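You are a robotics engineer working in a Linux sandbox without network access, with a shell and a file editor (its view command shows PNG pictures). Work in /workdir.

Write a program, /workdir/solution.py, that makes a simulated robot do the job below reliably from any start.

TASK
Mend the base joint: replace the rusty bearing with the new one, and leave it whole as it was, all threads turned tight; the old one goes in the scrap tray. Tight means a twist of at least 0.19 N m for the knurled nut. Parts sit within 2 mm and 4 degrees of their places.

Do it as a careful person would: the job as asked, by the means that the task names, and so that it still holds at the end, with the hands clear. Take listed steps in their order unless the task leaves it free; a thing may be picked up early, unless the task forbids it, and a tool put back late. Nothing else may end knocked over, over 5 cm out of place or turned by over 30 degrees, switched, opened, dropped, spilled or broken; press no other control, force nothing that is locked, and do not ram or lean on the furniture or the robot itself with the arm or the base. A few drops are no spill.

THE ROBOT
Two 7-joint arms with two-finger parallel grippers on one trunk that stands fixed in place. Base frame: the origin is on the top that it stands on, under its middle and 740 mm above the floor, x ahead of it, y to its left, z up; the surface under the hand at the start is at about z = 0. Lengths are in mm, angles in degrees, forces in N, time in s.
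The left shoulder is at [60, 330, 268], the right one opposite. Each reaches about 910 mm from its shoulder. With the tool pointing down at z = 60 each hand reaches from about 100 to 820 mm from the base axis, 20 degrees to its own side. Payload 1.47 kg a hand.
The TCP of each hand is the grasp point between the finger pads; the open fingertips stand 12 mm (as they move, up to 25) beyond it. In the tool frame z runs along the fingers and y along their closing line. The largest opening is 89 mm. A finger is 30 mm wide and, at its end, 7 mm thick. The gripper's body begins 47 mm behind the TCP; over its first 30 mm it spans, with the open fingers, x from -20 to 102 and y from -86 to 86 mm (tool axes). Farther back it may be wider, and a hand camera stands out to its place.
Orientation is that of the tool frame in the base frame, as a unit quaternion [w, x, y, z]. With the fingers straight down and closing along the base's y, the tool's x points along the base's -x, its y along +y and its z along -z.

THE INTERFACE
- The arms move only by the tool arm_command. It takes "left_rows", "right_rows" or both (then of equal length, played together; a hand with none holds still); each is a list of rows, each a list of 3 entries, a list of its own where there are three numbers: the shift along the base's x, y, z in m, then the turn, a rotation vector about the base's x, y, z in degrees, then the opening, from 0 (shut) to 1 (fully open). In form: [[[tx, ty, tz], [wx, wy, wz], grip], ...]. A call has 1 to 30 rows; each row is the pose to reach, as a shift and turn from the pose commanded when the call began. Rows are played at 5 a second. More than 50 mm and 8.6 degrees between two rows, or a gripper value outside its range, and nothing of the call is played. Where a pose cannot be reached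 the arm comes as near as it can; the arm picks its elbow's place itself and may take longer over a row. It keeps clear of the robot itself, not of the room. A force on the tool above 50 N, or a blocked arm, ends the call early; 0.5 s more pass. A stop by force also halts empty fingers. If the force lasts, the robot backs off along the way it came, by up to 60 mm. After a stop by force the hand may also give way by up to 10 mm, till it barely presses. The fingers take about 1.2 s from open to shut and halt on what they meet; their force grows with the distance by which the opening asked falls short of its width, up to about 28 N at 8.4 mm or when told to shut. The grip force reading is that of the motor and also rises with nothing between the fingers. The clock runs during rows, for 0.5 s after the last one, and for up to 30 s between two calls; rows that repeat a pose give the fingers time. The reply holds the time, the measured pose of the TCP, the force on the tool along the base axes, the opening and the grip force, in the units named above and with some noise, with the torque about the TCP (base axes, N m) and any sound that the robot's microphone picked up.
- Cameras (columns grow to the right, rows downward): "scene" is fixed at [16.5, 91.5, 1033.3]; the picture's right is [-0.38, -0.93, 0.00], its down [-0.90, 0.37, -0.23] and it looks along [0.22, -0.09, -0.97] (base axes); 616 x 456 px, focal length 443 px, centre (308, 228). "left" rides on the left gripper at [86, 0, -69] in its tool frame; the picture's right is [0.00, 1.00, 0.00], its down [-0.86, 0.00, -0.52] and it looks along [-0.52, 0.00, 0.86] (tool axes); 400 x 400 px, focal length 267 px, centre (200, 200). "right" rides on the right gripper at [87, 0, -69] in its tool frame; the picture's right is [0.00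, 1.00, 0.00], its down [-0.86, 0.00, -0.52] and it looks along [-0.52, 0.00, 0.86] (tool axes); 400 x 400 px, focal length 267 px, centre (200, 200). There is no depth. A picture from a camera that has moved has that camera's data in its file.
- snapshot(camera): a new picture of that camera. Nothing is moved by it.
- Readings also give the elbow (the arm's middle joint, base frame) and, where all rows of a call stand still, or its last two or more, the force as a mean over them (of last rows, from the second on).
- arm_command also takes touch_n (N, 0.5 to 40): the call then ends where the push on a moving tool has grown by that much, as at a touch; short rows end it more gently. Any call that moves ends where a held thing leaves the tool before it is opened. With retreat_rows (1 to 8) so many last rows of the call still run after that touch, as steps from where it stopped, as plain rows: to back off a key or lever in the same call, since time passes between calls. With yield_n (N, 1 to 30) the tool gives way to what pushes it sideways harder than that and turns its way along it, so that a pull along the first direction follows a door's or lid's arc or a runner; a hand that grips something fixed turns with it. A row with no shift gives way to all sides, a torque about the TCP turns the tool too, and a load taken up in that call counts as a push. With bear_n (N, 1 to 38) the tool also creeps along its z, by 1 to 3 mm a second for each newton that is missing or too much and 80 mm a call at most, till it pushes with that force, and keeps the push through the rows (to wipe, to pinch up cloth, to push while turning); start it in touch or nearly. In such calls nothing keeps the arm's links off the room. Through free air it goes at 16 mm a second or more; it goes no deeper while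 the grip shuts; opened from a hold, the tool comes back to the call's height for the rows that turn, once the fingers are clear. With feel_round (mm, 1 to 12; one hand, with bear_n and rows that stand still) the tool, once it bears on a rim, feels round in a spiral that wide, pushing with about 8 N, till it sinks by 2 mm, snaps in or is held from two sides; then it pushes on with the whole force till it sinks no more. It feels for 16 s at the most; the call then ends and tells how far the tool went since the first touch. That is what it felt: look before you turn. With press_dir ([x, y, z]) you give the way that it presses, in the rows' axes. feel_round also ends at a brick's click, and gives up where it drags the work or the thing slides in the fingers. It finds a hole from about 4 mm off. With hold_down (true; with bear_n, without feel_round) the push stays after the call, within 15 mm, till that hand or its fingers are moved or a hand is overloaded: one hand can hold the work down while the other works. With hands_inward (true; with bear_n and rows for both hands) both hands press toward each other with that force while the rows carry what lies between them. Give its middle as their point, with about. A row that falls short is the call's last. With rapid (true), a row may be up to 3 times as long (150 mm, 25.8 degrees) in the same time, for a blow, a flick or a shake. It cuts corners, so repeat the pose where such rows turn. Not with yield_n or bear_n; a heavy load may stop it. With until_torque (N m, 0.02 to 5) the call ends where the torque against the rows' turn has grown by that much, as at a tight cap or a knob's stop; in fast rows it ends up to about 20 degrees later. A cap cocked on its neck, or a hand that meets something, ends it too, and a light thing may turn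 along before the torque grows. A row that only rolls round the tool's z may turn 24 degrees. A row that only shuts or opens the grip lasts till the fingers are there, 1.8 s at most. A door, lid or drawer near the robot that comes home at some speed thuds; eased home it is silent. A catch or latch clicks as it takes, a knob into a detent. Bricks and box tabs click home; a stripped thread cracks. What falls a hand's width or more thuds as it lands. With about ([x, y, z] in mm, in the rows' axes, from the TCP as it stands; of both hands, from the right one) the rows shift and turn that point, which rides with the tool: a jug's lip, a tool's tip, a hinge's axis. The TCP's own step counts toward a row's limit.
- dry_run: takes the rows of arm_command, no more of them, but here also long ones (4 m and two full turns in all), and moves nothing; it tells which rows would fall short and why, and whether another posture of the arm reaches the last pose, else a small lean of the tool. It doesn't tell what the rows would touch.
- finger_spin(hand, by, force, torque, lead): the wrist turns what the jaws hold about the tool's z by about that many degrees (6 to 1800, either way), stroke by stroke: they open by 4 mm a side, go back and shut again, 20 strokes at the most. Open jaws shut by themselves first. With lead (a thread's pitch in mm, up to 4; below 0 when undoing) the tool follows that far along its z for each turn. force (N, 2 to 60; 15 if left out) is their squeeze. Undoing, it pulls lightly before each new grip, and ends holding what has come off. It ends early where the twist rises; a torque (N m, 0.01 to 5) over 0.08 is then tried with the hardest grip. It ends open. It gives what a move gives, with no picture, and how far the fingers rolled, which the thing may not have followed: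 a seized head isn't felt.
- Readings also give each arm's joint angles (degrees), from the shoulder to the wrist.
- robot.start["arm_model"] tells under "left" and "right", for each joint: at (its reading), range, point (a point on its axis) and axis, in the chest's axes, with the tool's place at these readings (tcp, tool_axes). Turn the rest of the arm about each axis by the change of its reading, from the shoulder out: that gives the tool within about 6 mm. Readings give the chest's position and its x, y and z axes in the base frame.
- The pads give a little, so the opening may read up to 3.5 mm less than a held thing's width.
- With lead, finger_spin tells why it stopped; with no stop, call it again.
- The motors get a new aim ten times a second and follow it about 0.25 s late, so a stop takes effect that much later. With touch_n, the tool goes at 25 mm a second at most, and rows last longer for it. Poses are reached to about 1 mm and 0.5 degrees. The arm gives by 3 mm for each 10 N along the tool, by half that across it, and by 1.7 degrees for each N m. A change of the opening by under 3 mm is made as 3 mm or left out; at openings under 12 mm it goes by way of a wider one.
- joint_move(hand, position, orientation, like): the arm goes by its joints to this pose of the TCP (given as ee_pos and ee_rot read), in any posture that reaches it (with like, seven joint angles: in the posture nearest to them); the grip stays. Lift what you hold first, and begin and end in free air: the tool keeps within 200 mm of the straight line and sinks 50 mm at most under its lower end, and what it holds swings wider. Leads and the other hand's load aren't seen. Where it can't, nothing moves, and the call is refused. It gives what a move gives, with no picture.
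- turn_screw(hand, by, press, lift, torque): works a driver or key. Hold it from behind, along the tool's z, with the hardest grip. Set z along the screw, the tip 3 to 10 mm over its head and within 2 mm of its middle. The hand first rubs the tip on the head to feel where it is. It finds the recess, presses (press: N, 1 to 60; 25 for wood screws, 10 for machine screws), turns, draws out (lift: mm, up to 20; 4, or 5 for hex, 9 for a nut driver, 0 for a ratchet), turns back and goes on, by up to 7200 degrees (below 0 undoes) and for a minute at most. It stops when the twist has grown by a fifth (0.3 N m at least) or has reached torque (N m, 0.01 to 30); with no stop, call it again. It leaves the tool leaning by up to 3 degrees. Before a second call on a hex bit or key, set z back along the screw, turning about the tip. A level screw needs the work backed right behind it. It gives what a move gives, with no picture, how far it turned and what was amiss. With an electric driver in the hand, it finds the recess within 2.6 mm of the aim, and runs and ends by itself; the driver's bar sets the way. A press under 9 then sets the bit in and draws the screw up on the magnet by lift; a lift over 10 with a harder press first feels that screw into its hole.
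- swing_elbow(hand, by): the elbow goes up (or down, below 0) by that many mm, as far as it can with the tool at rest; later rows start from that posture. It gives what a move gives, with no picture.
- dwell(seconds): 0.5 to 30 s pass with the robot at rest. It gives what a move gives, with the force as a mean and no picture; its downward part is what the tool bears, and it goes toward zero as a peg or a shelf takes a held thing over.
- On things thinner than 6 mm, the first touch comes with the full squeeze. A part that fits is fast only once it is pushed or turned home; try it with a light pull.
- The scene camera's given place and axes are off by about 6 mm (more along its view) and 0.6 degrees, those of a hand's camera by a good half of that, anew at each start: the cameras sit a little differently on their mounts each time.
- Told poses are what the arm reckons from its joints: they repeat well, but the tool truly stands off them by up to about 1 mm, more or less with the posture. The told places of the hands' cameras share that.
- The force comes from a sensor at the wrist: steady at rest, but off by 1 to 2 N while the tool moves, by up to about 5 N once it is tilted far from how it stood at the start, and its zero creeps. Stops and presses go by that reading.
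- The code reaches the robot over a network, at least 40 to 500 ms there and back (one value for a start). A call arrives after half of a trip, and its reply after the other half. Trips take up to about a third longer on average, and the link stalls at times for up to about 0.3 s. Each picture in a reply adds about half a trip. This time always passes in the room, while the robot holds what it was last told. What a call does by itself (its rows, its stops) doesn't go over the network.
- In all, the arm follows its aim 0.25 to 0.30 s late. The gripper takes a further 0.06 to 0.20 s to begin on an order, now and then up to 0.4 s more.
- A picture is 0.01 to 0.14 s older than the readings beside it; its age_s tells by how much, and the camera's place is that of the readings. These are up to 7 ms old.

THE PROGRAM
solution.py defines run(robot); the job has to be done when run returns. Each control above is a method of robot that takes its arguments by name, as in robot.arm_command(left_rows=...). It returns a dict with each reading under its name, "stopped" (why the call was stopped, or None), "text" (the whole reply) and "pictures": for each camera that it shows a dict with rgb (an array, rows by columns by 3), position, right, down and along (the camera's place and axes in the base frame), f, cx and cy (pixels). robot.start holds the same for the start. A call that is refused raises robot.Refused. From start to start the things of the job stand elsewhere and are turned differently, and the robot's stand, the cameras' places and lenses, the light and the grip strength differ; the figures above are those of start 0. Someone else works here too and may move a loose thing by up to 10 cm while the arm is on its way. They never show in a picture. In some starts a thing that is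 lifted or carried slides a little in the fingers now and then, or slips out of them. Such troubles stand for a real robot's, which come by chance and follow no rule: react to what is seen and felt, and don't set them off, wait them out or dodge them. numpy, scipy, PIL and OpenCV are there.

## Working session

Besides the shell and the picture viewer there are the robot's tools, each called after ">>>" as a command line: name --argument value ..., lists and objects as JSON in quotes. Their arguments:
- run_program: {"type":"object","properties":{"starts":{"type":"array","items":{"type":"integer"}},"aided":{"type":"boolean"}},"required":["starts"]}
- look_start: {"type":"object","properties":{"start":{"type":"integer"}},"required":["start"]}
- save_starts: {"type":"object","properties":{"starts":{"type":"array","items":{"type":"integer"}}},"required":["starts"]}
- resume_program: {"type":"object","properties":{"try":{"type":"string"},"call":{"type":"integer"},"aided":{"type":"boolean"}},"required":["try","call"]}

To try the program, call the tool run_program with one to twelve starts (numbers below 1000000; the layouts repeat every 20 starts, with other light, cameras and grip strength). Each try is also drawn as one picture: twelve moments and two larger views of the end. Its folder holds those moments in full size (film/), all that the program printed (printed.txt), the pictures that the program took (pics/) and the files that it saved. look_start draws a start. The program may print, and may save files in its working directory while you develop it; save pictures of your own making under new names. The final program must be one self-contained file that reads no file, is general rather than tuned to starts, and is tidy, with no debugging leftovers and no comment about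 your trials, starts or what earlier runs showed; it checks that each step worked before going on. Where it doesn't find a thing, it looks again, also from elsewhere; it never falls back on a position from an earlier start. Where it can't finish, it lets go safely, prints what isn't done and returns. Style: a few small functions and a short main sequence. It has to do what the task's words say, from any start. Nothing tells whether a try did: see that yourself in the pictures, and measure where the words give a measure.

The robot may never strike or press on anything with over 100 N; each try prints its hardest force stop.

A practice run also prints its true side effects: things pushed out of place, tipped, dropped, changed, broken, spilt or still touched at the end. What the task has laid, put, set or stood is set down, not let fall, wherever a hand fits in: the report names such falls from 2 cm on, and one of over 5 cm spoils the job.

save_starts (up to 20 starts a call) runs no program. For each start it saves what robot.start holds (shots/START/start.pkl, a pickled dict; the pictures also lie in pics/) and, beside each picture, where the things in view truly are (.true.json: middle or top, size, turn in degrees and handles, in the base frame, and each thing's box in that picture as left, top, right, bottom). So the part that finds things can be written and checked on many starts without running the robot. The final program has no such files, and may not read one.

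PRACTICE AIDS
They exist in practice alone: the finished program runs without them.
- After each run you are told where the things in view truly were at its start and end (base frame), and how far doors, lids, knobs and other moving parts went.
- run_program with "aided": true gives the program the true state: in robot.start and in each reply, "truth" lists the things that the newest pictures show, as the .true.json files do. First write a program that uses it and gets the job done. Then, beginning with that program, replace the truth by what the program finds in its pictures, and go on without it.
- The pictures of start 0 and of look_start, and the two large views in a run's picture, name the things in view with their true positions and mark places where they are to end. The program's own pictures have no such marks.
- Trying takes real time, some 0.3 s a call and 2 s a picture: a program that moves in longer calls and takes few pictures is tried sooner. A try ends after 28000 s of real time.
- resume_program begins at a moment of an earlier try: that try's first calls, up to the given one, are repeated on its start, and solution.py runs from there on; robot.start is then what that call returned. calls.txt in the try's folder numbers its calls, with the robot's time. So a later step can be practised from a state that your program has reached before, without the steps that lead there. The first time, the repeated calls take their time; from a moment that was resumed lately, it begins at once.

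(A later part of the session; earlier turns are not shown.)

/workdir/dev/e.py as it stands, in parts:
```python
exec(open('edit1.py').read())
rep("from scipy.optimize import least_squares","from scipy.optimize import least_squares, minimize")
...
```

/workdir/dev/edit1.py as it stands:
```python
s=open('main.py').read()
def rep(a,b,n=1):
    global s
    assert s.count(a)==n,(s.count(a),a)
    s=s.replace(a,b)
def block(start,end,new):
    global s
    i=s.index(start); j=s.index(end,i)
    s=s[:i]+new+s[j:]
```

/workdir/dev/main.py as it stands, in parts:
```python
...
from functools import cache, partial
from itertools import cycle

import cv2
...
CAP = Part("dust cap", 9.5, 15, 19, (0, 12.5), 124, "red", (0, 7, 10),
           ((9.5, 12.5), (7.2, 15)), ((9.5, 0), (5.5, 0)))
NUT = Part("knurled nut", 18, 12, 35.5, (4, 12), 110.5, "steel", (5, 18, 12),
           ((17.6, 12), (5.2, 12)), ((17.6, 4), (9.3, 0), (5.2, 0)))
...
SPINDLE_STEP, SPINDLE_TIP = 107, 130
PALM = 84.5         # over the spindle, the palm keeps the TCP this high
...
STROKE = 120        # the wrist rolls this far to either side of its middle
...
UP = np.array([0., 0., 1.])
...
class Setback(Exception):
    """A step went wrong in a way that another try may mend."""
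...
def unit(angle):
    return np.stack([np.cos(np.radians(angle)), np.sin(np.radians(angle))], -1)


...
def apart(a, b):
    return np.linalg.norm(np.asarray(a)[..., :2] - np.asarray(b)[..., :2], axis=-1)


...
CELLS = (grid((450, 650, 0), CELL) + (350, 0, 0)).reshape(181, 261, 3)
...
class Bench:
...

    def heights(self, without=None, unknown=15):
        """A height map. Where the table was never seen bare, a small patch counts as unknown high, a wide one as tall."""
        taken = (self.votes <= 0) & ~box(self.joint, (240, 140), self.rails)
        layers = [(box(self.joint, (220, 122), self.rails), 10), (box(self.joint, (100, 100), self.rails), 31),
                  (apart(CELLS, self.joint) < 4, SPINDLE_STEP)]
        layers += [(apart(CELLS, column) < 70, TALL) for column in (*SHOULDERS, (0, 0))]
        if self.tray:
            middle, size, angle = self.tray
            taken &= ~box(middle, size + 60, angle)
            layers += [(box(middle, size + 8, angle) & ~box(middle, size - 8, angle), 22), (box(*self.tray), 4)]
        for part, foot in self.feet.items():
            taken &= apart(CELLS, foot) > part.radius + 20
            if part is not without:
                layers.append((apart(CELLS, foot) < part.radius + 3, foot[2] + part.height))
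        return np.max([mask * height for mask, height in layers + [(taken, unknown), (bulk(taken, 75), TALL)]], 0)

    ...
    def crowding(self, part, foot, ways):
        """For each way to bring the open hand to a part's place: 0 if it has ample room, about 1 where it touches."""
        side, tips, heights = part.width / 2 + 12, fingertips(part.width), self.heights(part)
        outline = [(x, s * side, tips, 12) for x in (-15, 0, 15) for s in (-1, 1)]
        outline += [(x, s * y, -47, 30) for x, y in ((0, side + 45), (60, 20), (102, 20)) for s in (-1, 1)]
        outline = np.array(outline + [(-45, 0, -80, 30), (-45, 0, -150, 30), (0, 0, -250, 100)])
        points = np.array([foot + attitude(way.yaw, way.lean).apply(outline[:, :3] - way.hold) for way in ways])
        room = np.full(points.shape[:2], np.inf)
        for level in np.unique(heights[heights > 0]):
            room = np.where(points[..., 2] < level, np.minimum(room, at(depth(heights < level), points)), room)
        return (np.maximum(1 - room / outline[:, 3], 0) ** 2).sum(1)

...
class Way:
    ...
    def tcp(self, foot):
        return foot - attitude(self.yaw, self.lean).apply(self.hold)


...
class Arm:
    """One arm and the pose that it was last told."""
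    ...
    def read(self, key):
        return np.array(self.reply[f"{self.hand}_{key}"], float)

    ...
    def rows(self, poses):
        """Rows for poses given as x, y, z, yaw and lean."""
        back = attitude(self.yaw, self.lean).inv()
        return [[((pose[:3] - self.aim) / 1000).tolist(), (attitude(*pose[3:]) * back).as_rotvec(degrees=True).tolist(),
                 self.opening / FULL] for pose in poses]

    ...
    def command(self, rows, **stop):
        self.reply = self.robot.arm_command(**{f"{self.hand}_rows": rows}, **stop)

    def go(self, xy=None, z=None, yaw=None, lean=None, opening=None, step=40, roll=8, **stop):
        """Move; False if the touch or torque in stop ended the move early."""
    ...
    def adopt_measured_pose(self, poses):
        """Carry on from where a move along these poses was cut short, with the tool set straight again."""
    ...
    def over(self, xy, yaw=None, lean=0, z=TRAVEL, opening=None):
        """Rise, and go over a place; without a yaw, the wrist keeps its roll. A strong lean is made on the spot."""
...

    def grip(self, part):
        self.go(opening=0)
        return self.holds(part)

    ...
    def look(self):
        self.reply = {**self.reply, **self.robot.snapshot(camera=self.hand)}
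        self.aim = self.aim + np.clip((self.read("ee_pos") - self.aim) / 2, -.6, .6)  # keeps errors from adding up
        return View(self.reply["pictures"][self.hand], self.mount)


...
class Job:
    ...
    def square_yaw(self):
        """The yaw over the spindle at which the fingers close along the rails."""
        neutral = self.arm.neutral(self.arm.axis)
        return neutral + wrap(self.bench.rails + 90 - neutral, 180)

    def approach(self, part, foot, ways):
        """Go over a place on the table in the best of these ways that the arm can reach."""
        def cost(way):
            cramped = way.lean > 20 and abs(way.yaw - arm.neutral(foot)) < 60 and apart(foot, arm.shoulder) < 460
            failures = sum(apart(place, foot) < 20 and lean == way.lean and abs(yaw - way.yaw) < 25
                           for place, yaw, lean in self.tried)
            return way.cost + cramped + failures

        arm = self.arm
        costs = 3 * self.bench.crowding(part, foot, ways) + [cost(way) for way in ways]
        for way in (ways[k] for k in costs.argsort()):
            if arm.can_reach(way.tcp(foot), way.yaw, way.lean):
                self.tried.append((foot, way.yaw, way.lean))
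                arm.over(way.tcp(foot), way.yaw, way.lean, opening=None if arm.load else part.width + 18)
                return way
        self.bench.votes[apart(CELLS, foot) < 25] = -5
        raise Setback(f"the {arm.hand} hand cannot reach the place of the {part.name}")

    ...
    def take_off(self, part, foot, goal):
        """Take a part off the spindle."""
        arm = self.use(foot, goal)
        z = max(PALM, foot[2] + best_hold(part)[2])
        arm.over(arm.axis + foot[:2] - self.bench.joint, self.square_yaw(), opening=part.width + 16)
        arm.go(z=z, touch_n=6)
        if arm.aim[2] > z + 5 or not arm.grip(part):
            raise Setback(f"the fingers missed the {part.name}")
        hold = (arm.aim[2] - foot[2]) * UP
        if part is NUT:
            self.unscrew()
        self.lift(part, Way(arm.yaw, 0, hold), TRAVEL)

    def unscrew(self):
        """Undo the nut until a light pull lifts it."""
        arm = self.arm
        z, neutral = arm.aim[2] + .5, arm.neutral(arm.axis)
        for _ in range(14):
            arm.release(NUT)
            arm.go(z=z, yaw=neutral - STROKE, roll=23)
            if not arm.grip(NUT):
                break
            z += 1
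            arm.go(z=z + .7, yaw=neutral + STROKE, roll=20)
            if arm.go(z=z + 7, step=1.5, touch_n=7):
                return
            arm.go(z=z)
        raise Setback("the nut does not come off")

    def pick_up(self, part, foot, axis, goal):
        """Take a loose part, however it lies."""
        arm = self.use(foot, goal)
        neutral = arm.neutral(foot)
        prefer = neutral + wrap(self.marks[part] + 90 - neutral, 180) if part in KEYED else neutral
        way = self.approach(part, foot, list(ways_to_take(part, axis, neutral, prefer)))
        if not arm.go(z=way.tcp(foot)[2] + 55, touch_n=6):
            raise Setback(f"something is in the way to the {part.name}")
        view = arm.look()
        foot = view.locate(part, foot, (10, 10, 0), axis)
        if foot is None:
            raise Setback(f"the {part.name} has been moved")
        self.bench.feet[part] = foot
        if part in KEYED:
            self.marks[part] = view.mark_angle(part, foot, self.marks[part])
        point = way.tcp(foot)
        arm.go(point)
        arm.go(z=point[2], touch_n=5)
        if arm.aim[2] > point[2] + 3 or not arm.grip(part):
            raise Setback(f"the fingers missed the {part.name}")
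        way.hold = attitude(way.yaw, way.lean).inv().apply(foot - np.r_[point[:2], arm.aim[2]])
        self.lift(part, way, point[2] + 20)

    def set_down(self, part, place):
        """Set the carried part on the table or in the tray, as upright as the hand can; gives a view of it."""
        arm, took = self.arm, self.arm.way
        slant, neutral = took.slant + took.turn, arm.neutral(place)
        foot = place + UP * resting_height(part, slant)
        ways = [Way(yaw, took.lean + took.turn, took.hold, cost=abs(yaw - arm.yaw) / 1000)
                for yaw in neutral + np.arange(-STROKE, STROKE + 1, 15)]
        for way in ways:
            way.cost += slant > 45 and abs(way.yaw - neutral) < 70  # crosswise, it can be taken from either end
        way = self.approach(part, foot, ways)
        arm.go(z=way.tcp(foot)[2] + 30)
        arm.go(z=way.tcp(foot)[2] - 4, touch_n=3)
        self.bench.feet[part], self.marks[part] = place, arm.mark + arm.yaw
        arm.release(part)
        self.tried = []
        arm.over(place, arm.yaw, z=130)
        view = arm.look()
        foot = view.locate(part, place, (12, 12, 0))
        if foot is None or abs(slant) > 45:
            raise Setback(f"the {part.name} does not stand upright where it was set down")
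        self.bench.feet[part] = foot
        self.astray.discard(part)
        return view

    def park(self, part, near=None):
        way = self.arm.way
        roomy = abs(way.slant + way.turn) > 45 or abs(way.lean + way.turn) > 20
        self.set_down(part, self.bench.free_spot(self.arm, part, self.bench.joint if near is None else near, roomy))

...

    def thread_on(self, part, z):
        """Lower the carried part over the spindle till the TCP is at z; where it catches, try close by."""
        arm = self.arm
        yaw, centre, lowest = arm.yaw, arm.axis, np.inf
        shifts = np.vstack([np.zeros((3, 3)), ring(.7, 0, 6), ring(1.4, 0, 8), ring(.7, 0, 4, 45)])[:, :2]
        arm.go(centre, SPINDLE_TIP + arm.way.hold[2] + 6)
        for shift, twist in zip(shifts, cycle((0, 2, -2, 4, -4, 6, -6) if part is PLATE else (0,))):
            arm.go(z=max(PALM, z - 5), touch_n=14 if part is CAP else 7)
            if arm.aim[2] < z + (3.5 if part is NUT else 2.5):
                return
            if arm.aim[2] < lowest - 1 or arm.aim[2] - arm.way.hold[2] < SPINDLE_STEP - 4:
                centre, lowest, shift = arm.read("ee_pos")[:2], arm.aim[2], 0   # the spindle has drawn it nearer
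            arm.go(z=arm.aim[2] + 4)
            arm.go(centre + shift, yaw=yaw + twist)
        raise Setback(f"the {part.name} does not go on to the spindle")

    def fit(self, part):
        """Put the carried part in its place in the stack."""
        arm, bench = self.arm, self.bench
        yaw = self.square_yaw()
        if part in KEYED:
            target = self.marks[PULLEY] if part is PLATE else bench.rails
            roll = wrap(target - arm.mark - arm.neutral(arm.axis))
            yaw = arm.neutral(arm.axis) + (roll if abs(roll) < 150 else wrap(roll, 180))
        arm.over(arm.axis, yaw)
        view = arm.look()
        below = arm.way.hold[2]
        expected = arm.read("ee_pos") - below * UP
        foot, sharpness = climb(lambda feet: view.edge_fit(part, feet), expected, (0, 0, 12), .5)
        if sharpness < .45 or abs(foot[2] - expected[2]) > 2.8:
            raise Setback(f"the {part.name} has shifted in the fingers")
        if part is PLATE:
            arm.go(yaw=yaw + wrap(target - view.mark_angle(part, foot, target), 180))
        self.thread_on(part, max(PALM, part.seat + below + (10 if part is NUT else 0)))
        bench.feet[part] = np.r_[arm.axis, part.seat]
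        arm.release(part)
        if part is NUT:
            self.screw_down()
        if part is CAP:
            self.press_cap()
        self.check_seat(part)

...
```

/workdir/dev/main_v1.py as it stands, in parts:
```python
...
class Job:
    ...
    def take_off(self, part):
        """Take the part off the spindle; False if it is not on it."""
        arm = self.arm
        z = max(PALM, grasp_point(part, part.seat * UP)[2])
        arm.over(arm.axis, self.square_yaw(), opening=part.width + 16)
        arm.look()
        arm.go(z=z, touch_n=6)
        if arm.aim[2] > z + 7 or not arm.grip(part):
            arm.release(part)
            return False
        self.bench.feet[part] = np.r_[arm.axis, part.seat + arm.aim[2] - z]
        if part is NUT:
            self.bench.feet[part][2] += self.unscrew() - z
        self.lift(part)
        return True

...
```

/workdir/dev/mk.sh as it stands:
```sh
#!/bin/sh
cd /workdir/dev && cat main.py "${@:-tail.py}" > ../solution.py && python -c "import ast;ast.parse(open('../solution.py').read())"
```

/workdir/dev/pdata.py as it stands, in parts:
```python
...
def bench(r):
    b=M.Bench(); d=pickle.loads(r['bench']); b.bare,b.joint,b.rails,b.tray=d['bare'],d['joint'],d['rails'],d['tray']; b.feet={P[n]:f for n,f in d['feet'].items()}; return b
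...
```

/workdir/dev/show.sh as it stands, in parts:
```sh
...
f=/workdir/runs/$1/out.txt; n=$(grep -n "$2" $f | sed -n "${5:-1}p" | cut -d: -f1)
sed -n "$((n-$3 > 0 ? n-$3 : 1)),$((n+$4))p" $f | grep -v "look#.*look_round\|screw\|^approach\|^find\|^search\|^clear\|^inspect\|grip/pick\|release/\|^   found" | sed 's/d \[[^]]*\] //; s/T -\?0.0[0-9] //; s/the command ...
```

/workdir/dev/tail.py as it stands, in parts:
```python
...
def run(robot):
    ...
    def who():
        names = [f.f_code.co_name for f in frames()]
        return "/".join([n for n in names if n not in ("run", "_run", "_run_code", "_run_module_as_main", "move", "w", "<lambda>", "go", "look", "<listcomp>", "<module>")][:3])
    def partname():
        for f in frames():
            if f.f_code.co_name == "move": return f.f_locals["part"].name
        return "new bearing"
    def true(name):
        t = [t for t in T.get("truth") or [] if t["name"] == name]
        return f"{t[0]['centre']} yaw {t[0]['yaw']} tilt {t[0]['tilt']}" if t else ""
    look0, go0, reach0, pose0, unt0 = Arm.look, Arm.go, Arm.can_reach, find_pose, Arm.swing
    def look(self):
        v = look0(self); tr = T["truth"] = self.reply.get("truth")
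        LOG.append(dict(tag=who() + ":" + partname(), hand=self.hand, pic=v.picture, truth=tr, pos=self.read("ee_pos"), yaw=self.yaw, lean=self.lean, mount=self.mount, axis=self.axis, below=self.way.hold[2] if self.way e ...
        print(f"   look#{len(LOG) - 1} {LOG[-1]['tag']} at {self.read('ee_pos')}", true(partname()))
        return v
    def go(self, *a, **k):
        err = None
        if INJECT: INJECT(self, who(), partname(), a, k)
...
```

```bash
cd /workdir/runs; grep FEEL 028_start0/out.txt | head -3 | cut -c1-700; for d in 028*; do echo $d; grep "FEEL\|^Trying" $d/out.txt | sed "s/\['.*feel_round[: ]*//; s/the commanded pose is now the measured one//; s/FEEL //" | cut -c1-200; done
```

```text
FEEL new bearing [-1.2 -2.2] -> d [-0.8  2.1] z -1.8 F [-0.7  0.   0. ] tw [-1.7 -2.1 -0.1] 10s ['the left tool went since the first touch: [0.0, 4.9, -51.1]', 'stopped in row 5 (left hand): it sank and bears again, or is held from two sides; the commanded pose is now the measured one']
FEEL new bearing [ 0.9 -1.2] -> d [-1.   2.1] z -1.8 F [-0.7  0.6  0.1] tw [-2.6 -3.3 -0.2] 8s ['the left tool went since the first touch: [-2.1, 3.2, -51.4]', 'stopped in row 5 (left hand): it sank and bears again, or is held from two sides; the commanded pose is now the measured one']
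FEEL new bearing [0.2 1.5] -> d [-0.9  2.3] z -1.7 F [-0.9 -0.1  0.2] tw [-2.6 -3.6 -0.1] 6s ['the left tool went since the first touch: [-0.8, 0.5, -50.1]', 'stopped in row 5 (left hand): it sank and bears again, or is held from two sides; the commanded pose is now the measured one']
028_start0
new bearing [-1.2 -2.2] -> d [-0.8  2.1] z -1.8 F [-0.7  0.   0. ] tw [-1.7 -2.1 -0.1] 10s ['the left tool went since the first touch: [0.0, 4.9, -51.1]', 'stopped in row 5 (left hand): it sank and be
new bearing [ 0.9 -1.2] -> d [-1.   2.1] z -1.8 F [-0.7  0.6  0.1] tw [-2.6 -3.3 -0.2] 8s ['the left tool went since the first touch: [-2.1, 3.2, -51.4]', 'stopped in row 5 (left hand): it sank and be
new bearing [0.2 1.5] -> d [-0.9  2.3] z -1.7 F [-0.9 -0.1  0.2] tw [-2.6 -3.6 -0.1] 6s ['the left tool went since the first touch: [-0.8, 0.5, -50.1]', 'stopped in row 5 (left hand): it sank and bear
new bearing [ 0. -0.] -> d [-0.6  2.3] z -1.8 F [-2.1 -0.6 -1. ] tw [-1.7 -2.6 -0.1] 7s ['the left tool went since the first touch: [-0.3, 2.4, -51.6]', 'stops so far: 1, the hardest at 50 N', 'stoppe
brass spacer [0.5 2.5] -> d [2.3 2.8] z 2.6 F [ 3.1 -1.7  6.8] tw [-2.5 -2.5 -0.9] 21s ['the left tool went since the first touch: [0.1, 1.1, -1.5]', 'stops so far: 1, the hardest at 50 N']
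brass spacer [ 0.1 -1.5] -> d [3.  3.7] z 2.8 F [-0.9  0.3 -0.1] tw [-6.1 -2.3 -1.7] 9s ['the left tool went since the first touch: [4.0, 4.1, -42.8]', 'stops so far: 1, the hardest at 50 N', 'stopped
brass spacer [0.8 1.3] -> d [3.  3.3] z 1.9 F [-0.6 -0.3 -0.4] tw [-5.3 -2.4 -2.2] 6s ['the left tool went since the first touch: [1.5, 2.4, -43.7]', 'stops so far: 1, the hardest at 50 N', 'stopped i
brass spacer [-0.  0.] -> d [2.9 2.8] z 1.7 F [-0.7 -0.2 -0.4] tw [-5.  -2.9 -2.5] 8s ['the left tool went since the first touch: [2.1, 3.8, -43.6]', 'stops so far: 1, the hardest at 50 N', 'stopped i
Trying again: the toothed pulley has shifted in the fingers.
Trying again: the toothed pulley has shifted in the fingers.
Trying again: the toothed pulley has shifted in the fingers.
Trying again: the toothed pulley has shifted in the fingers.
Trying again: the toothed pulley has shifted in the fingers.
Trying again: the toothed pulley has shifted in the fingers.
Trying again: the toothed pulley has shifted in the fingers.
Trying again: the toothed pulley has shifted in the fingers.
toothed pulley [-1.1  2.3] -> d [1.2 2. ] z 0.8 F [-1.5 -0.3  0.7] tw [ 0.1  0.5 -0.1] 8s ['the left tool went since the first touch: [0.9, 0.4, 0.0]', 'stops so far: 1, the hardest at 50 N', 'stopped
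toothed pulley [-1.4 -0.4] -> d [0.8 1.1] z 0.6 F [-1.4  0.2  0.5] tw [0.1 0.5 0.1] 5s ['the left tool went since the first touch: [1.0, 1.2, -31.9]', 'stops so far: 1, the hardest at 50 N', 'stopped 
toothed pulley [-0.6  1.4] -> d [0.8 2.3] z 0.7 F [-1.  -0.5  0.1] tw [-0.2  0.2 -0.4] 11s ['the left tool went since the first touch: [0.4, 0.9, 0.0]', 'stops so far: 1, the hardest at 50 N', 'stoppe
toothed pulley [ 0. -0.] -> d [0.8 1. ] z 0.5 F [-1.4  0.1  0.2] tw [-0.   0.5 -0.4] 4s ['the left tool went since the first touch: [-0.2, 0.4, -31.4]', 'stops so far: 1, the hardest at 50 N', 'stoppe
turntable plate [0.5 1.4] -> d [-1.9  1.8] z 1.5 F [-2.8 -0.1 -1.2] tw [ 0.2 -0.2 -0.5] 8s ['the left tool went since the first touch: [-2.1, 0.8, -0.3]', 'stops so far: 1, the hardest at 50 N', 'stop
Trying again: the knurled nut has shifted in the fingers.
knurled nut [1.2 2.2] -> d [0.9 1.7] z -2.2 F [-5.8 -6.9  6.4] tw [-0.2 -1.1 -0.8] 18s ['the left tool went since the first touch: [-0.2, 0.2, -1.1]', 'stops so far: 1, the hardest at 50 N']
knurled nut [-1.5 -0.1] -> d [1.  1.5] z -2.1 F [-1.  -0.3  0.3] tw [-0.2 -1.1 -0.1] 7s ['the left tool went since the first touch: [-0.1, 0.0, -0.1]', 'stops so far: 1, the hardest at 50 N', 'stopped
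knurled nut [ 1.5 -0.1] -> d [0.5 1.7] z -2.0 F [-0.7 -1.3  0.3] tw [-0.5 -1.3 -0.1] 5s ['the left tool went since the first touch: [-1.5, 2.4, -9.9]', 'stops so far: 1, the hardest at 50 N', 'stopped
knurled nut [-0. -0.] -> d [0.5 1.7] z -1.9 F [-0.4 -0.1  0.1] tw [-0.3 -1.4 -0.2] 4s ['the left tool went since the first touch: [-0.2, 1.7, -9.2]', 'stops so far: 1, the hardest at 50 N', 'stopped i
dust cap [-0.3  1.5] -> d [1.4 2. ] z 0.0 F [-0.5 -0.7  0.4] tw [-0.5  0.1  0.4] 5s ['the left tool went since the first touch: [0.7, 0.2, -1.0]', 'heard: snap', 'stops so far: 1, the hardest at 50 N'
028_start17
Trying again: the left arm did not get there (stopped in row 6 (left hand): the held thing left the tool; ).
Trying again: the left arm did not get there (stopped in row 4 (left hand): the held thing left the tool; ).
new bearing [-0.3 -2.5] -> d [-0.1 -1.1] z -1.7 F [-0.7  0.1  0.5] tw [-0.5 -0.5 -0.4] 5s ['the left tool went since the first touch: [-0.9, 1.0, -47.2]', 'stopped in row 5 (left hand): it sank and be
new bearing [-0.1  1.5] -> d [-0.1 -1.4] z -1.7 F [-0.9 -0.4 -0.8] tw [-1.4 -0.7 -0.5] 5s ['the left tool went since the first touch: [-1.1, -2.8, -50.1]', 'stops so far: 1, the hardest at 50 N', 'sto
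new bearing [1.3 0.8] -> d [ 0.2 -1.3] z -1.8 F [-1.3  0.2  0.6] tw [-1.5 -1.  -0.4] 5s ['the left tool went since the first touch: [-1.2, -1.2, -48.4]', 'stops so far: 1, the hardest at 50 N', 'stopp
new bearing [0. 0.] -> d [-0.1 -1.7] z -1.6 F [-0.6  0.2  0.2] tw [-1.7 -1.3  0.6] 9s ['the left tool went since the first touch: [-0.6, -0.2, 0.0]', 'stops so far: 1, the hardest at 50 N', 'stopped i
brass spacer [ 2.4 -0.7] -> d [ 0.8 -1.7] z -0.0 F [-2.  1.  1.] tw [-1.7 -1.2  0.6] 5s ['the left tool went since the first touch: [-1.6, -1.0, -42.7]', 'stops so far: 1, the hardest at 50 N', 'stopp
brass spacer [ 0.9 -1.2] -> d [ 0.1 -2. ] z -0.3 F [-0.3  1.2  0.5] tw [-1.4 -1.9  0.7] 9s ['the left tool went since the first touch: [-0.9, -0.3, -0.2]', 'stops so far: 1, the hardest at 50 N', 'sto
brass spacer [-1.5 -0.1] -> d [-0.3 -2.2] z -0.6 F [-0.6  0.6  1.2] tw [-1.4 -2.4  0.6] 9s ['the left tool went since the first touch: [-0.4, -0.5, -0.2]', 'stops so far: 1, the hardest at 50 N', 'sto
brass spacer [ 0. -0.] -> d [ 0.7 -1.6] z -0.9 F [-1.4 -0.3  0.6] tw [-1.5 -1.6  0.4] 4s ['the left tool went since the first touch: [0.0, -0.5, -41.3]', 'stops so far: 1, the hardest at 50 N', 'stopp
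toothed pulley [-2.3 -0.9] -> d [-1.7  0.6] z 0.3 F [-1.2 -0.2  0.7] tw [-1.9 -2.2  0.7] 10s ['the left tool went since the first touch: [-0.4, 1.2, -0.2]', 'stops so far: 1, the hardest at 50 N', 'st
toothed pulley [0.2 1.5] -> d [-0.8 -0.7] z 0.2 F [-1.5  0.5  0. ] tw [-1.4 -1.9  0.7] 5s ['the left tool went since the first touch: [-1.2, -1.4, -32.0]', 'stops so far: 1, the hardest at 50 N', 'sto
toothed pulley [1.2 0.9] -> d [-0.8 -0.7] z 0.3 F [-1.4  0.2  0.1] tw [-1.2 -1.6  0.7] 5s ['the left tool went since the first touch: [-1.8, -1.3, -32.4]', 'stops so far: 1, the hardest at 50 N', 'sto
toothed pulley [0. 0.] -> d [-0.9 -0.9] z 0.4 F [-1.4 -0.1 -0.1] tw [-1.4 -1.6  0.8] 4s ['the left tool went since the first touch: [-1.0, -0.5, -31.2]', 'stops so far: 1, the hardest at 50 N', 'stopp
turntable plate [-1.5  0.3] -> d [-0.7 -1.6] z -0.5 F [-0.8  0.6  0.4] tw [-1.1 -2.2  0.7] 6s ['the left tool went since the first touch: [-0.3, -1.3, 0.0]', 'stops so far: 1, the hardest at 50 N', 's
knurled nut [-2.3  1. ] -> d [-1.  -0.9] z -2.0 F [-1.1  0.   0.5] tw [-1.4 -2.5  0.6] 7s ['the left tool went since the first touch: [-0.1, -0.1, -0.7]', 'stops so far: 1, the hardest at 50 N', 'stop
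knurled nut [ 0.9 -1.2] -> d [-1.  -0.6] z -2.3 F [-0.4 -0.5 -0.2] tw [-1.8 -2.6  0.7] 5s ['the left tool went since the first touch: [-3.0, 1.5, -9.8]', 'stops so far: 1, the hardest at 50 N', 'stopp
knurled nut [-0.3  1.5] -> d [-0.9 -0.4] z -2.1 F [-1.2 -0.2  0. ] tw [-2.1 -2.4  0.7] 4s ['the left tool went since the first touch: [-1.2, -0.7, -9.2]', 'stops so far: 1, the hardest at 50 N', 'stop
knurled nut [ 0. -0.] -> d [-0.8 -0.3] z -2.3 F [-1.1 -0.1  0. ] tw [-2.1 -2.2  0.6] 3s ['the left tool went since the first touch: [-1.1, 0.1, -8.8]', 'stops so far: 1, the hardest at 50 N', 'stopped
dust cap [-1.4 -0.6] -> d [-0.4 -1.2] z -0.4 F [-0.9  0.1  0.1] tw [-0.  -0.1  0.7] 2s ['the left tool went since the first touch: [-0.4, 0.1, -0.9]', 'heard: snap', 'stops so far: 1, the hardest at 5
028_start18
new bearing [-2.5  0.5] -> d [-2.6 -0.1] z -1.3 F [-0.6  0.7  1.4] tw [-0.9 -1.3  0.8] 13s ['the left tool went since the first touch: [-0.5, 0.1, 0.1]', 'stopped in row 5 (left hand): it sank and bea
new bearing [-0.3  1.5] -> d [-2.2  0.4] z -1.4 F [ 0.2 -0.7 -0.8] tw [-1.6 -1.9  0.8] 6s ['the left tool went since the first touch: [-1.3, 0.2, -47.9]', 'stopped in row 5 (left hand): it sank and be
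new bearing [1.2 0.8] -> d [-0.9 -0.1] z 41.7 F [0.  0.4 0.2] tw [-0.9 -1.9  0.7] 5s ['the left tool went since the first touch: [-3.0, -0.2, -6.3]', 'stopped in row 5 (left hand): it sank and bears a
new bearing [-0. -0.] -> d [-1.8 -0.1] z 40.8 F [0.1 0.3 0.1] tw [-0.9 -3.3  0.5] 7s ['the left tool went since the first touch: [-0.7, 0.0, -1.0]', 'stopped in row 5 (left hand): it sank and bears ag
Trying again: the new bearing does not go on to the spindle.
new bearing [ 2.4 -0.8] -> d [-0.8 -0.3] z -1.4 F [-1.   1.3  0.7] tw [-1.1 -3.2 -0.4] 10s ['the left tool went since the first touch: [-3.9, 0.3, -50.8]', 'stopped in row 5 (left hand): it sank and b
new bearing [-1.3  0.7] -> d [-0.9  0.3] z -1.2 F [-0.6  0.   0.3] tw [-1.1 -3.8 -0.8] 12s ['the left tool went since the first touch: [-0.4, 0.4, 0.0]', 'stopped in row 5 (left hand): it sank and bea
new bearing [ 0.4 -1.5] -> d [-1.1 -0.4] z -1.2 F [-0.5  0.4 -0.6] tw [-1.  -3.2 -1.5] 5s ['the left tool went since the first touch: [-1.5, 1.2, -49.4]', 'stopped in row 5 (left hand): it sank and be
new bearing [-0.  0.] -> d [-1.1  0.1] z -1.3 F [-1.3 -0.3 -1.4] tw [-1.  -3.2 -1.5] 5s ['the left tool went since the first touch: [-1.3, 0.2, -47.7]', 'stops so far: 1, the hardest at 50 N', 'stoppe
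Trying again: the fingers missed the brass spacer.
brass spacer [-0.1 -2.5] -> d [-0.7 -0.3] z -1.2 F [-0.6  0.2  0.5] tw [-0.1 -0.2  0.1] 5s ['the left tool went since the first touch: [-0.7, 2.3, -43.8]', 'stops so far: 1, the hardest at 50 N', 'sto
brass spacer [0.3 1.5] -> d [-0.7 -0.3] z -1.0 F [-0.7  0.5  0.4] tw [ 0.  -0.   0.2] 5s ['the left tool went since the first touch: [-1.0, -0.4, -41.3]', 'stops so far: 1, the hardest at 50 N', 'stop
brass spacer [-0.2 -1.5] -> d [-0.7 -0.2] z -1.0 F [-0.5  0.7  0.4] tw [ 0.2 -0.2  0.2] 4s ['the left tool went since the first touch: [-0.8, 1.1, -41.5]', 'stops so far: 1, the hardest at 50 N', 'sto
brass spacer [0. 0.] -> d [-1.2 -0.8] z -1.0 F [ 0.  -0.2 -0.1] tw [ 0.2 -0.8  0.1] 9s ['the left tool went since the first touch: [-0.9, -0.3, 0.2]', 'stops so far: 1, the hardest at 50 N', 'stopped 
toothed pulley [0.2 2.5] -> d [ 0.2 -0.3] z -0.2 F [-0.3  0.3  0.1] tw [ 0.1 -0.2  0.3] 4s ['the left tool went since the first touch: [0.5, -0.9, -31.0]', 'stops so far: 1, the hardest at 50 N', 'sto
toothed pulley [-1.   1.1] -> d [-0.8 -0.5] z -0.1 F [0.6 0.5 1. ] tw [ 0.3 -0.5  0.6] 8s ['the left tool went since the first touch: [-0.5, -0.7, 0.1]', 'stops so far: 1, the hardest at 50 N', 'stopp
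toothed pulley [ 1.5 -0.3] -> d [0.1 0.1] z 0.0 F [-1.  -0.2  0.4] tw [ 0.1 -0.1  0.6] 4s ['the left tool went since the first touch: [-0.9, 1.1, -31.6]', 'stops so far: 1, the hardest at 50 N', 'stop
toothed pulley [0. 0.] -> d [-0.7 -0.4] z 0.0 F [0.1 0.6 0.5] tw [ 0.2 -0.5  1. ] 8s ['the left tool went since the first touch: [-1.3, 0.0, 0.1]', 'stops so far: 1, the hardest at 50 N', 'stopped in 
turntable plate [ 1.4 -0.4] -> d [-1.  -0.1] z 0.0 F [-0.3  0.  -2. ] tw [ 0.5 -0.7  0.8] 5s ['the left tool went since the first touch: [-3.1, 0.7, -14.0]', 'stops so far: 1, the hardest at 50 N', 's
knurled nut [-2.4  0.8] -> d [-1.7 -0.4] z -1.5 F [-1.3  0.7  0.5] tw [ 0.3 -0.3  1.1] 6s ['the left tool went since the first touch: [0.2, -0.1, -0.2]', 'stops so far: 1, the hardest at 50 N', 'stopp
knurled nut [-1.5 -0.3] -> d [-1.6 -0.4] z -1.6 F [-0.8  0.6  0.1] tw [ 0.2 -0.2  1.2] 7s ['the left tool went since the first touch: [0.1, 0.1, -0.1]', 'stops so far: 1, the hardest at 50 N', 'stoppe
knurled nut [ 1.1 -1. ] -> d [-1.6 -0.5] z -1.6 F [-0.3 -0.3 -0.3] tw [ 0.1 -0.1  1.2] 5s ['the left tool went since the first touch: [-3.1, 1.4, -9.8]', 'stops so far: 1, the hardest at 50 N', 'stopp
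knurled nut [-0. -0.] -> d [-1.7 -0.5] z -1.1 F [-0.4 -0.9 -0.2] tw [ 0.  -0.2  1.2] 3s ['the left tool went since the first touch: [-1.2, 0.4, -8.7]', 'stops so far: 1, the hardest at 50 N', 'stopped
dust cap [ 0.3 -1.5] -> d [-1.1 -0.3] z -0.3 F [ 0.8 -0.9  0.2] tw [-0.2  0.1  0.5] 3s ['the left tool went since the first touch: [-1.7, 1.3, -4.5]', 'heard: snap', 'stops so far: 1, the hardest at 5
```

```bash
cd /workdir/dev; python - <<'E'
exec(open('edit1.py').read())
block('''    def thread_on(self''','''    def fit(self''','''    def thread_on(self, part, z):
        """Lower the carried part over the spindle till the TCP is at z; where it catches, feel for the way."""
        arm, (beside, _, below) = self.arm, self.arm.way.hold
        yaw, mouth = arm.yaw, below + (SPINDLE_TIP if part in (NUT, CAP) else SPINDLE_STEP)
        centre = arm.axis + beside * unit(yaw)
        arm.go(centre, SPINDLE_TIP + below + 6)
        arm.go(z=mouth + 4, touch_n=4)
        for twist in (2, -2, 4, -4, 6, -6, 0):
            arm.aim = arm.read("ee_pos")
            arm.go(centre)
            if arm.go(z=min(mouth - 7, arm.aim[2]), step=1.2, touch_n=4):
                arm.go(z=max(PALM, z - 5), touch_n=7)
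            if arm.aim[2] > max(z + 1, mouth - 6):
                arm.feel_for_hole()
            if arm.aim[2] < z + (3.5 if part is NUT else 2.5):
                return
            centre = arm.read("ee_pos")[:2]
            arm.go(z=arm.aim[2] + 5, yaw=yaw + twist)
        raise Setback(f"the {part.name} does not go on to the spindle")

''')
rep('''    def grip(self, part):''','''    def feel_for_hole(self):
        """Bear on a rim with the load and feel round till it sinks."""
        pose = np.r_[self.aim, self.yaw, self.lean][None]
        self.command(self.rows(pose) * 5, bear_n=7, feel_round=3)
        self.adopt_measured_pose(pose)

    def feel_axis(self):
        """Correct the spindle's place across the fingers, which grip something that sits on it."""
        across = unit(self.yaw + 90)
        self.axis = self.axis + across * ((self.read("ee_pos")[:2] - self.axis) @ across)

    def grip(self, part):''')
rep('''/ 2, -.6, .6)''','''/ 2, -1.2, 1.2)''')
rep('''        hold = (arm.aim[2] - foot[2]) * UP
''','''        hold = (arm.aim[2] - foot[2]) * UP
        if foot[2] < part.seat + 2:
            arm.feel_axis()
''')
rep('''            arm.go(z=z, yaw=neutral - STROKE, roll=23)
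            if not arm.grip(NUT):
                break
            z += 1
            arm.go(z=z + .7, yaw=neutral + STROKE, roll=20)
''','''            arm.go(z=z, yaw=neutral - STROKE, roll=23)
            arm.go(arm.axis)
            if not arm.grip(NUT):
                break
            arm.feel_axis()
            z += 1
            arm.go(z=z + .7, yaw=neutral + STROKE, roll=20)
            arm.feel_axis()
''')
rep('''foot - np.r_[point[:2], arm.aim[2]])''','''foot - arm.read("ee_pos")) * (1, 0, 1)''')
rep('''        arm.over(arm.axis + foot[:2] - self.bench.joint, self.square_yaw(), opening=part.width + 16)
''','''        arm.over(arm.axis, self.square_yaw(), opening=part.width + 16)
''')
rep('''from itertools import cycle
''','')
# camera housing, and a guarded descent
rep('''outline + [(-45, 0, -80, 30),''','''outline + [(115, 0, -80, 30), (-20, 0, -47, 20), (-45, 0, -80, 30),''')
rep('''        arm.go(z=way.tcp(foot)[2] + 30)
        arm.go(z=way.tcp(foot)[2] - 4, touch_n=3)
''','''        arm.go(z=way.tcp(foot)[2] - 4, touch_n=4)
        if arm.aim[2] > way.tcp(foot)[2] + 14:
            raise Setback(f"something is in the way of the {part.name}")
''')
rep('''abs(way.lean + way.turn) > 20
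''','''way.lean + way.turn != 0
''')
open('main.py','w').write(s)
E
python - <<'E'
s=open('/workdir/dev/tail.py').read()
s=s.replace('''    Arm.look, Arm.go''','''    feel0, axis0, thread0 = Arm.feel_for_hole, Arm.feel_axis, Job.thread_on
    def feel(self):
        c0 = self.command; R = []
        def c(rows, **k): c0(rows, **k); R.append(self.reply["text"])
        self.command = c
        try: feel0(self)
        finally: del self.command
        print("   feel ->", self.read("ee_pos"), self.twist(), [l[-60:] for l in R[0].split("\\n") if not l.startswith(("left", "right", "time", "chest"))])
    def feel_axis(self):
        a = self.axis; axis0(self); print(f"   axis {who()} yaw {self.yaw:.0f} {np.round(self.axis - a, 2).tolist()} -> {np.round(self.axis, 2).tolist()} F {self.read('ft_force')}")
    def thread(self, part, z):
        thread0(self, part, z); a = self.arm; d = a.read("ee_pos")[:2] - a.axis
        print(f"   threaded {part.name} x {d @ unit(a.yaw):.1f} y {d @ unit(a.yaw + 90):.1f} hold {a.way.hold} z {a.aim[2] - z:.1f} F {a.read('ft_force')}")
    Arm.feel_for_hole, Arm.feel_axis, Job.thread_on = feel, feel_axis, thread
    Arm.look, Arm.go''')
open('/workdir/dev/tail.py','w').write(s)
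E
./mk.sh; grep -n "bench.joint" main.py | head -40
```

```text
749:        scores[apart(places, bench.joint) < 9] = part in bench.feet and apart(lost, bench.joint) < 100
765:        if apart(place, bench.joint) < 9:
771:        scores *= (apart(places, place) < 40) & (apart(places, bench.joint) > 9)
779:        foot, axis = self.bench.feet.get(part, self.bench.joint), UP
788:        self.switch(arm, bench.joint)
791:                views = [view for z in (LOOKOUT, 175) for view in self.look_round(bench.joint + offset, z, 3)]
792:                arm.mount, arm.axis, bench.rails = calibrate(views, bench.joint)
796:            bench.joint = arm.axis
806:        bench.joint = self.search("joint", find_joint, np.array([300., 0.]) if joint is None else joint)
807:        other, self.main = sorted(self.arms, key=lambda arm: -apart(arm.shoulder, bench.joint))
811:        bench.feet = {part: np.r_[bench.joint, part.seat] for part in (OLD, *STACK)}
813:        bench.tray = find_tray(views) or self.search("scrap tray", find_tray, bench.joint)
935:        self.set_down(part, self.bench.free_spot(self.arm, part, self.bench.joint if near is None else near, roomy))
1078:                if apart(foot, self.bench.joint) < 9 and axis[2] > 0:
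1107:        joint = job.bench.joint
```

```bash
cd /workdir/dev; python - <<'E'
exec(open('edit1.py').read())
rep('''        arm.over(arm.axis, self.square_yaw(), opening=part.width + 16)
''','''        arm.over(foot if apart(foot, arm.axis) > 3 else arm.axis, self.square_yaw(), opening=part.width + 16)
''')
rep('''        self.bench.votes[apart(CELLS, foot) < 25] = -5
''','''        self.bench.shun(foot)
''')
rep('''            raise Setback(f"something is in the way of the {part.name}")
''','''            self.bench.shun(place)
            raise Setback(f"something is in the way of the {part.name}")
''')
rep('''    def heights(self''','''    def shun(self, place):
        """Take a place for occupied."""
        self.votes[apart(CELLS, place) < 25] = -5

    def heights(self''')
open('main.py','w').write(s)
E
./mk.sh
```

```text
(no output)
```

>>> run_program --starts '[20,33,37,38,22,36]' --aided true

```text
start 20: the program ran to its end; ended at 850 s after 488 calls; force stops 0; side effects: none; picture: runs/029_start20/film.png
truly, at the start (base frame, mm): new bearing middle [170.0, 210.0, 7.0], turned 60.0 degrees; turntable plate middle [310.0, 80.0, 103.0], turned -90.0 degrees; knurled nut middle [310.0, 80.0, 117.0], turned -90.0 degrees; dust cap middle [310.0, 80.0, 132.0], turned -90.0 degrees; joint scrap top [407.0, -160.0, 4.0], turned -86.0 degrees; base joint leaflet middle [591.0, 15.0, 133.0], turned -84.0 degrees; scrap tray middle [407.0, -160.0, 11.0], turned -86.0 degrees
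truly, at the end (base frame, mm): toothed pulley middle [310.0, 80.0, 88.0], turned -90.0 degrees; turntable plate middle [310.0, 80.0, 103.0], turned -90.0 degrees; knurled nut middle [310.0, 80.0, 117.0], turned -57.0 degrees; dust cap middle [310.0, 80.0, 132.0], turned -30.0 degrees; rusty bearing middle [408.0, -161.0, 11.0], turned 57.0 degrees; joint scrap top [407.0, -160.0, 4.0], turned -86.0 degrees
Trying again: the brass spacer does not sit in its place.
Trying again: the brass spacer does not sit in its place.
The joint is mended.

start 33: the program ran to its end; ended at 856 s after 523 calls; force stops 0; side effects: none; picture: runs/029_start33/film.png
truly, at the start (base frame, mm): new bearing middle [595.0, 349.0, 7.0], turned 86.0 degrees; toothed pulley middle [346.0, 191.0, 88.0], turned -135.0 degrees; turntable plate middle [346.0, 191.0, 103.0], turned -135.0 degrees; knurled nut middle [346.0, 191.0, 117.0], turned -135.0 degrees; dust cap middle [346.0, 191.0, 132.0], turned -135.0 degrees; joint scrap top [194.0, 69.0, 4.0], turned -141.0 degrees; base joint leaflet middle [588.0, 76.0, 133.0], turned -131.0 degrees; scrap tray middle [194.0, 69.0, 11.0], turned -141.0 degrees
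truly, at the end (base frame, mm): turntable plate middle [346.0, 191.0, 103.0], turned -135.0 degrees; knurled nut middle [346.0, 191.0, 117.0], turned -173.0 degrees; dust cap middle [346.0, 191.0, 132.0], turned -180.0 degrees; rusty bearing middle [193.0, 72.0, 11.0], turned -153.0 degrees; joint scrap top [194.0, 68.0, 4.0], turned -141.0 degrees
Trying again: the left arm did not get there (stopped in row 1 (left hand): the held thing left the tool; the
Trying again: the left arm did not get there (stopped in row 5 (left hand): the held thing left the tool; the
Trying again: the left arm did not get there (stopped in row 4 (left hand): the held thing left the tool; the
The joint is mended.

start 37: the program ran to its end; ended at 956 s after 518 calls; force stops 0; side effects: none; picture: runs/029_start37/film.png
truly, at the start (base frame, mm): new bearing middle [380.0, 383.0, 7.0], turned -30.0 degrees; toothed pulley middle [347.0, 191.0, 88.0], turned -135.0 degrees; turntable plate middle [347.0, 191.0, 103.0], turned -135.0 degrees; knurled nut middle [347.0, 191.0, 117.0], turned -135.0 degrees; dust cap middle [347.0, 191.0, 132.0], turned -135.0 degrees; base joint leaflet middle [583.0, 77.0, 133.0], turned -143.0 degrees; scrap tray middle [178.0, 8.0, 11.0], turned -149.0 degrees
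truly, at the end (base frame, mm): turntable plate middle [347.0, 191.0, 103.0], turned 60.0 degrees; knurled nut middle [347.0, 191.0, 117.0], turned 50.0 degrees; dust cap middle [347.0, 191.0, 132.0], turned 180.0 degrees; rusty bearing middle [176.0, 9.0, 11.0], turned -160.0 degrees; joint scrap top [178.0, 7.0, 4.0], turned -149.0 degrees
Trying again: the brass spacer does not sit in its place.
Trying again: the nut does not run down its thread.
The joint is mended.

start 38: the program ran to its end; ended at 735 s after 443 calls; force stops 0; side effects: none; picture: runs/029_start38/film.png
truly, at the start (base frame, mm): new bearing middle [212.0, 261.0, 7.0], turned 23.0 degrees; toothed pulley middle [210.0, 80.0, 88.0], turned -90.0 degrees; turntable plate middle [210.0, 80.0, 103.0], turned -90.0 degrees; knurled nut middle [210.0, 80.0, 117.0], turned -90.0 degrees; dust cap middle [210.0, 80.0, 132.0], turned -90.0 degrees; joint scrap top [270.0, -214.0, 4.0], turned -81.0 degrees; base joint leaflet middle [456.0, 144.0, 133.0], turned -80.0 degrees; scrap tray middle [270.0, -214.0, 11.0], turned -81.0 degrees
truly, at the end (base frame, mm): toothed pulley middle [210.0, 80.0, 88.0], turned -89.0 degrees; turntable plate middle [210.0, 80.0, 103.0], turned -90.0 degrees; knurled nut middle [210.0, 80.0, 117.0], turned 109.0 degrees; dust cap middle [210.0, 80.0, 132.0], turned -15.0 degrees; rusty bearing middle [269.0, -216.0, 11.0], turned -62.0 degrees; joint scrap top [271.0, -214.0, 4.0], turned -81.0 degrees
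Trying again: the toothed pulley has been moved.
The joint is mended.

start 22: the program ran to its end; ended at 807 s after 439 calls; force stops 0; side effects: none; picture: runs/029_start22/film.png
truly, at the start (base frame, mm): new bearing middle [551.0, 243.0, 7.0], turned -97.0 degrees; turntable plate middle [346.0, 191.0, 103.0], turned -135.0 degrees; knurled nut middle [346.0, 191.0, 117.0], turned -135.0 degrees; dust cap middle [346.0, 191.0, 132.0], turned -135.0 degrees; joint scrap top [190.0, 51.0, 4.0], turned -156.0 degrees; base joint leaflet middle [522.0, -38.0, 133.0], turned -139.0 degrees; scrap tray middle [190.0, 51.0, 11.0], turned -156.0 degrees
truly, at the end (base frame, mm): turntable plate middle [347.0, 190.0, 103.0], turned -135.0 degrees; knurled nut middle [346.0, 191.0, 117.0], turned -177.0 degrees; dust cap middle [346.0, 191.0, 132.0], turned 180.0 degrees; rusty bearing middle [191.0, 54.0, 11.0], turned -155.0 degrees; joint scrap top [191.0, 51.0, 4.0], turned -156.0 degrees
Trying again: the fingers missed the new bearing.
The joint is mended.

start 36: the program ran to its end; ended at 996 s after 509 calls; force stops 0; side effects: none; picture: runs/029_start36/film.png
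truly, at the start (base frame, mm): new bearing middle [153.0, 235.0, 7.0], turned -2.0 degrees; toothed pulley middle [260.0, 30.0, 88.0], turned -90.0 degrees; turntable plate middle [260.0, 30.0, 103.0], turned -90.0 degrees; knurled nut middle [260.0, 30.0, 117.0], turned -90.0 degrees; dust cap middle [260.0, 30.0, 132.0], turned -90.0 degrees; joint scrap top [239.0, -234.0, 4.0], turned -102.0 degrees; base joint leaflet middle [538.0, 19.0, 133.0], turned -96.0 degrees; scrap tray middle [239.0, -234.0, 11.0], turned -102.0 degrees
truly, at the end (base frame, mm): toothed pulley middle [260.0, 30.0, 88.0], turned -89.0 degrees; turntable plate middle [260.0, 30.0, 103.0], turned -90.0 degrees; knurled nut middle [260.0, 30.0, 117.0], turned -157.0 degrees; dust cap middle [260.0, 30.0, 132.0], turned -55.0 degrees; rusty bearing middle [236.0, -235.0, 11.0], turned -76.0 degrees; joint scrap top [239.0, -234.0, 4.0], turned -102.0 degrees
Trying again: the left arm did not get there (stopped in row 1 (left hand): the held thing left the tool; the
Trying again: the fingers missed the toothed pulley.
Trying again: the left arm did not get there (stopped in row 1 (left hand): the held thing left the tool; the
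The joint is mended.
```

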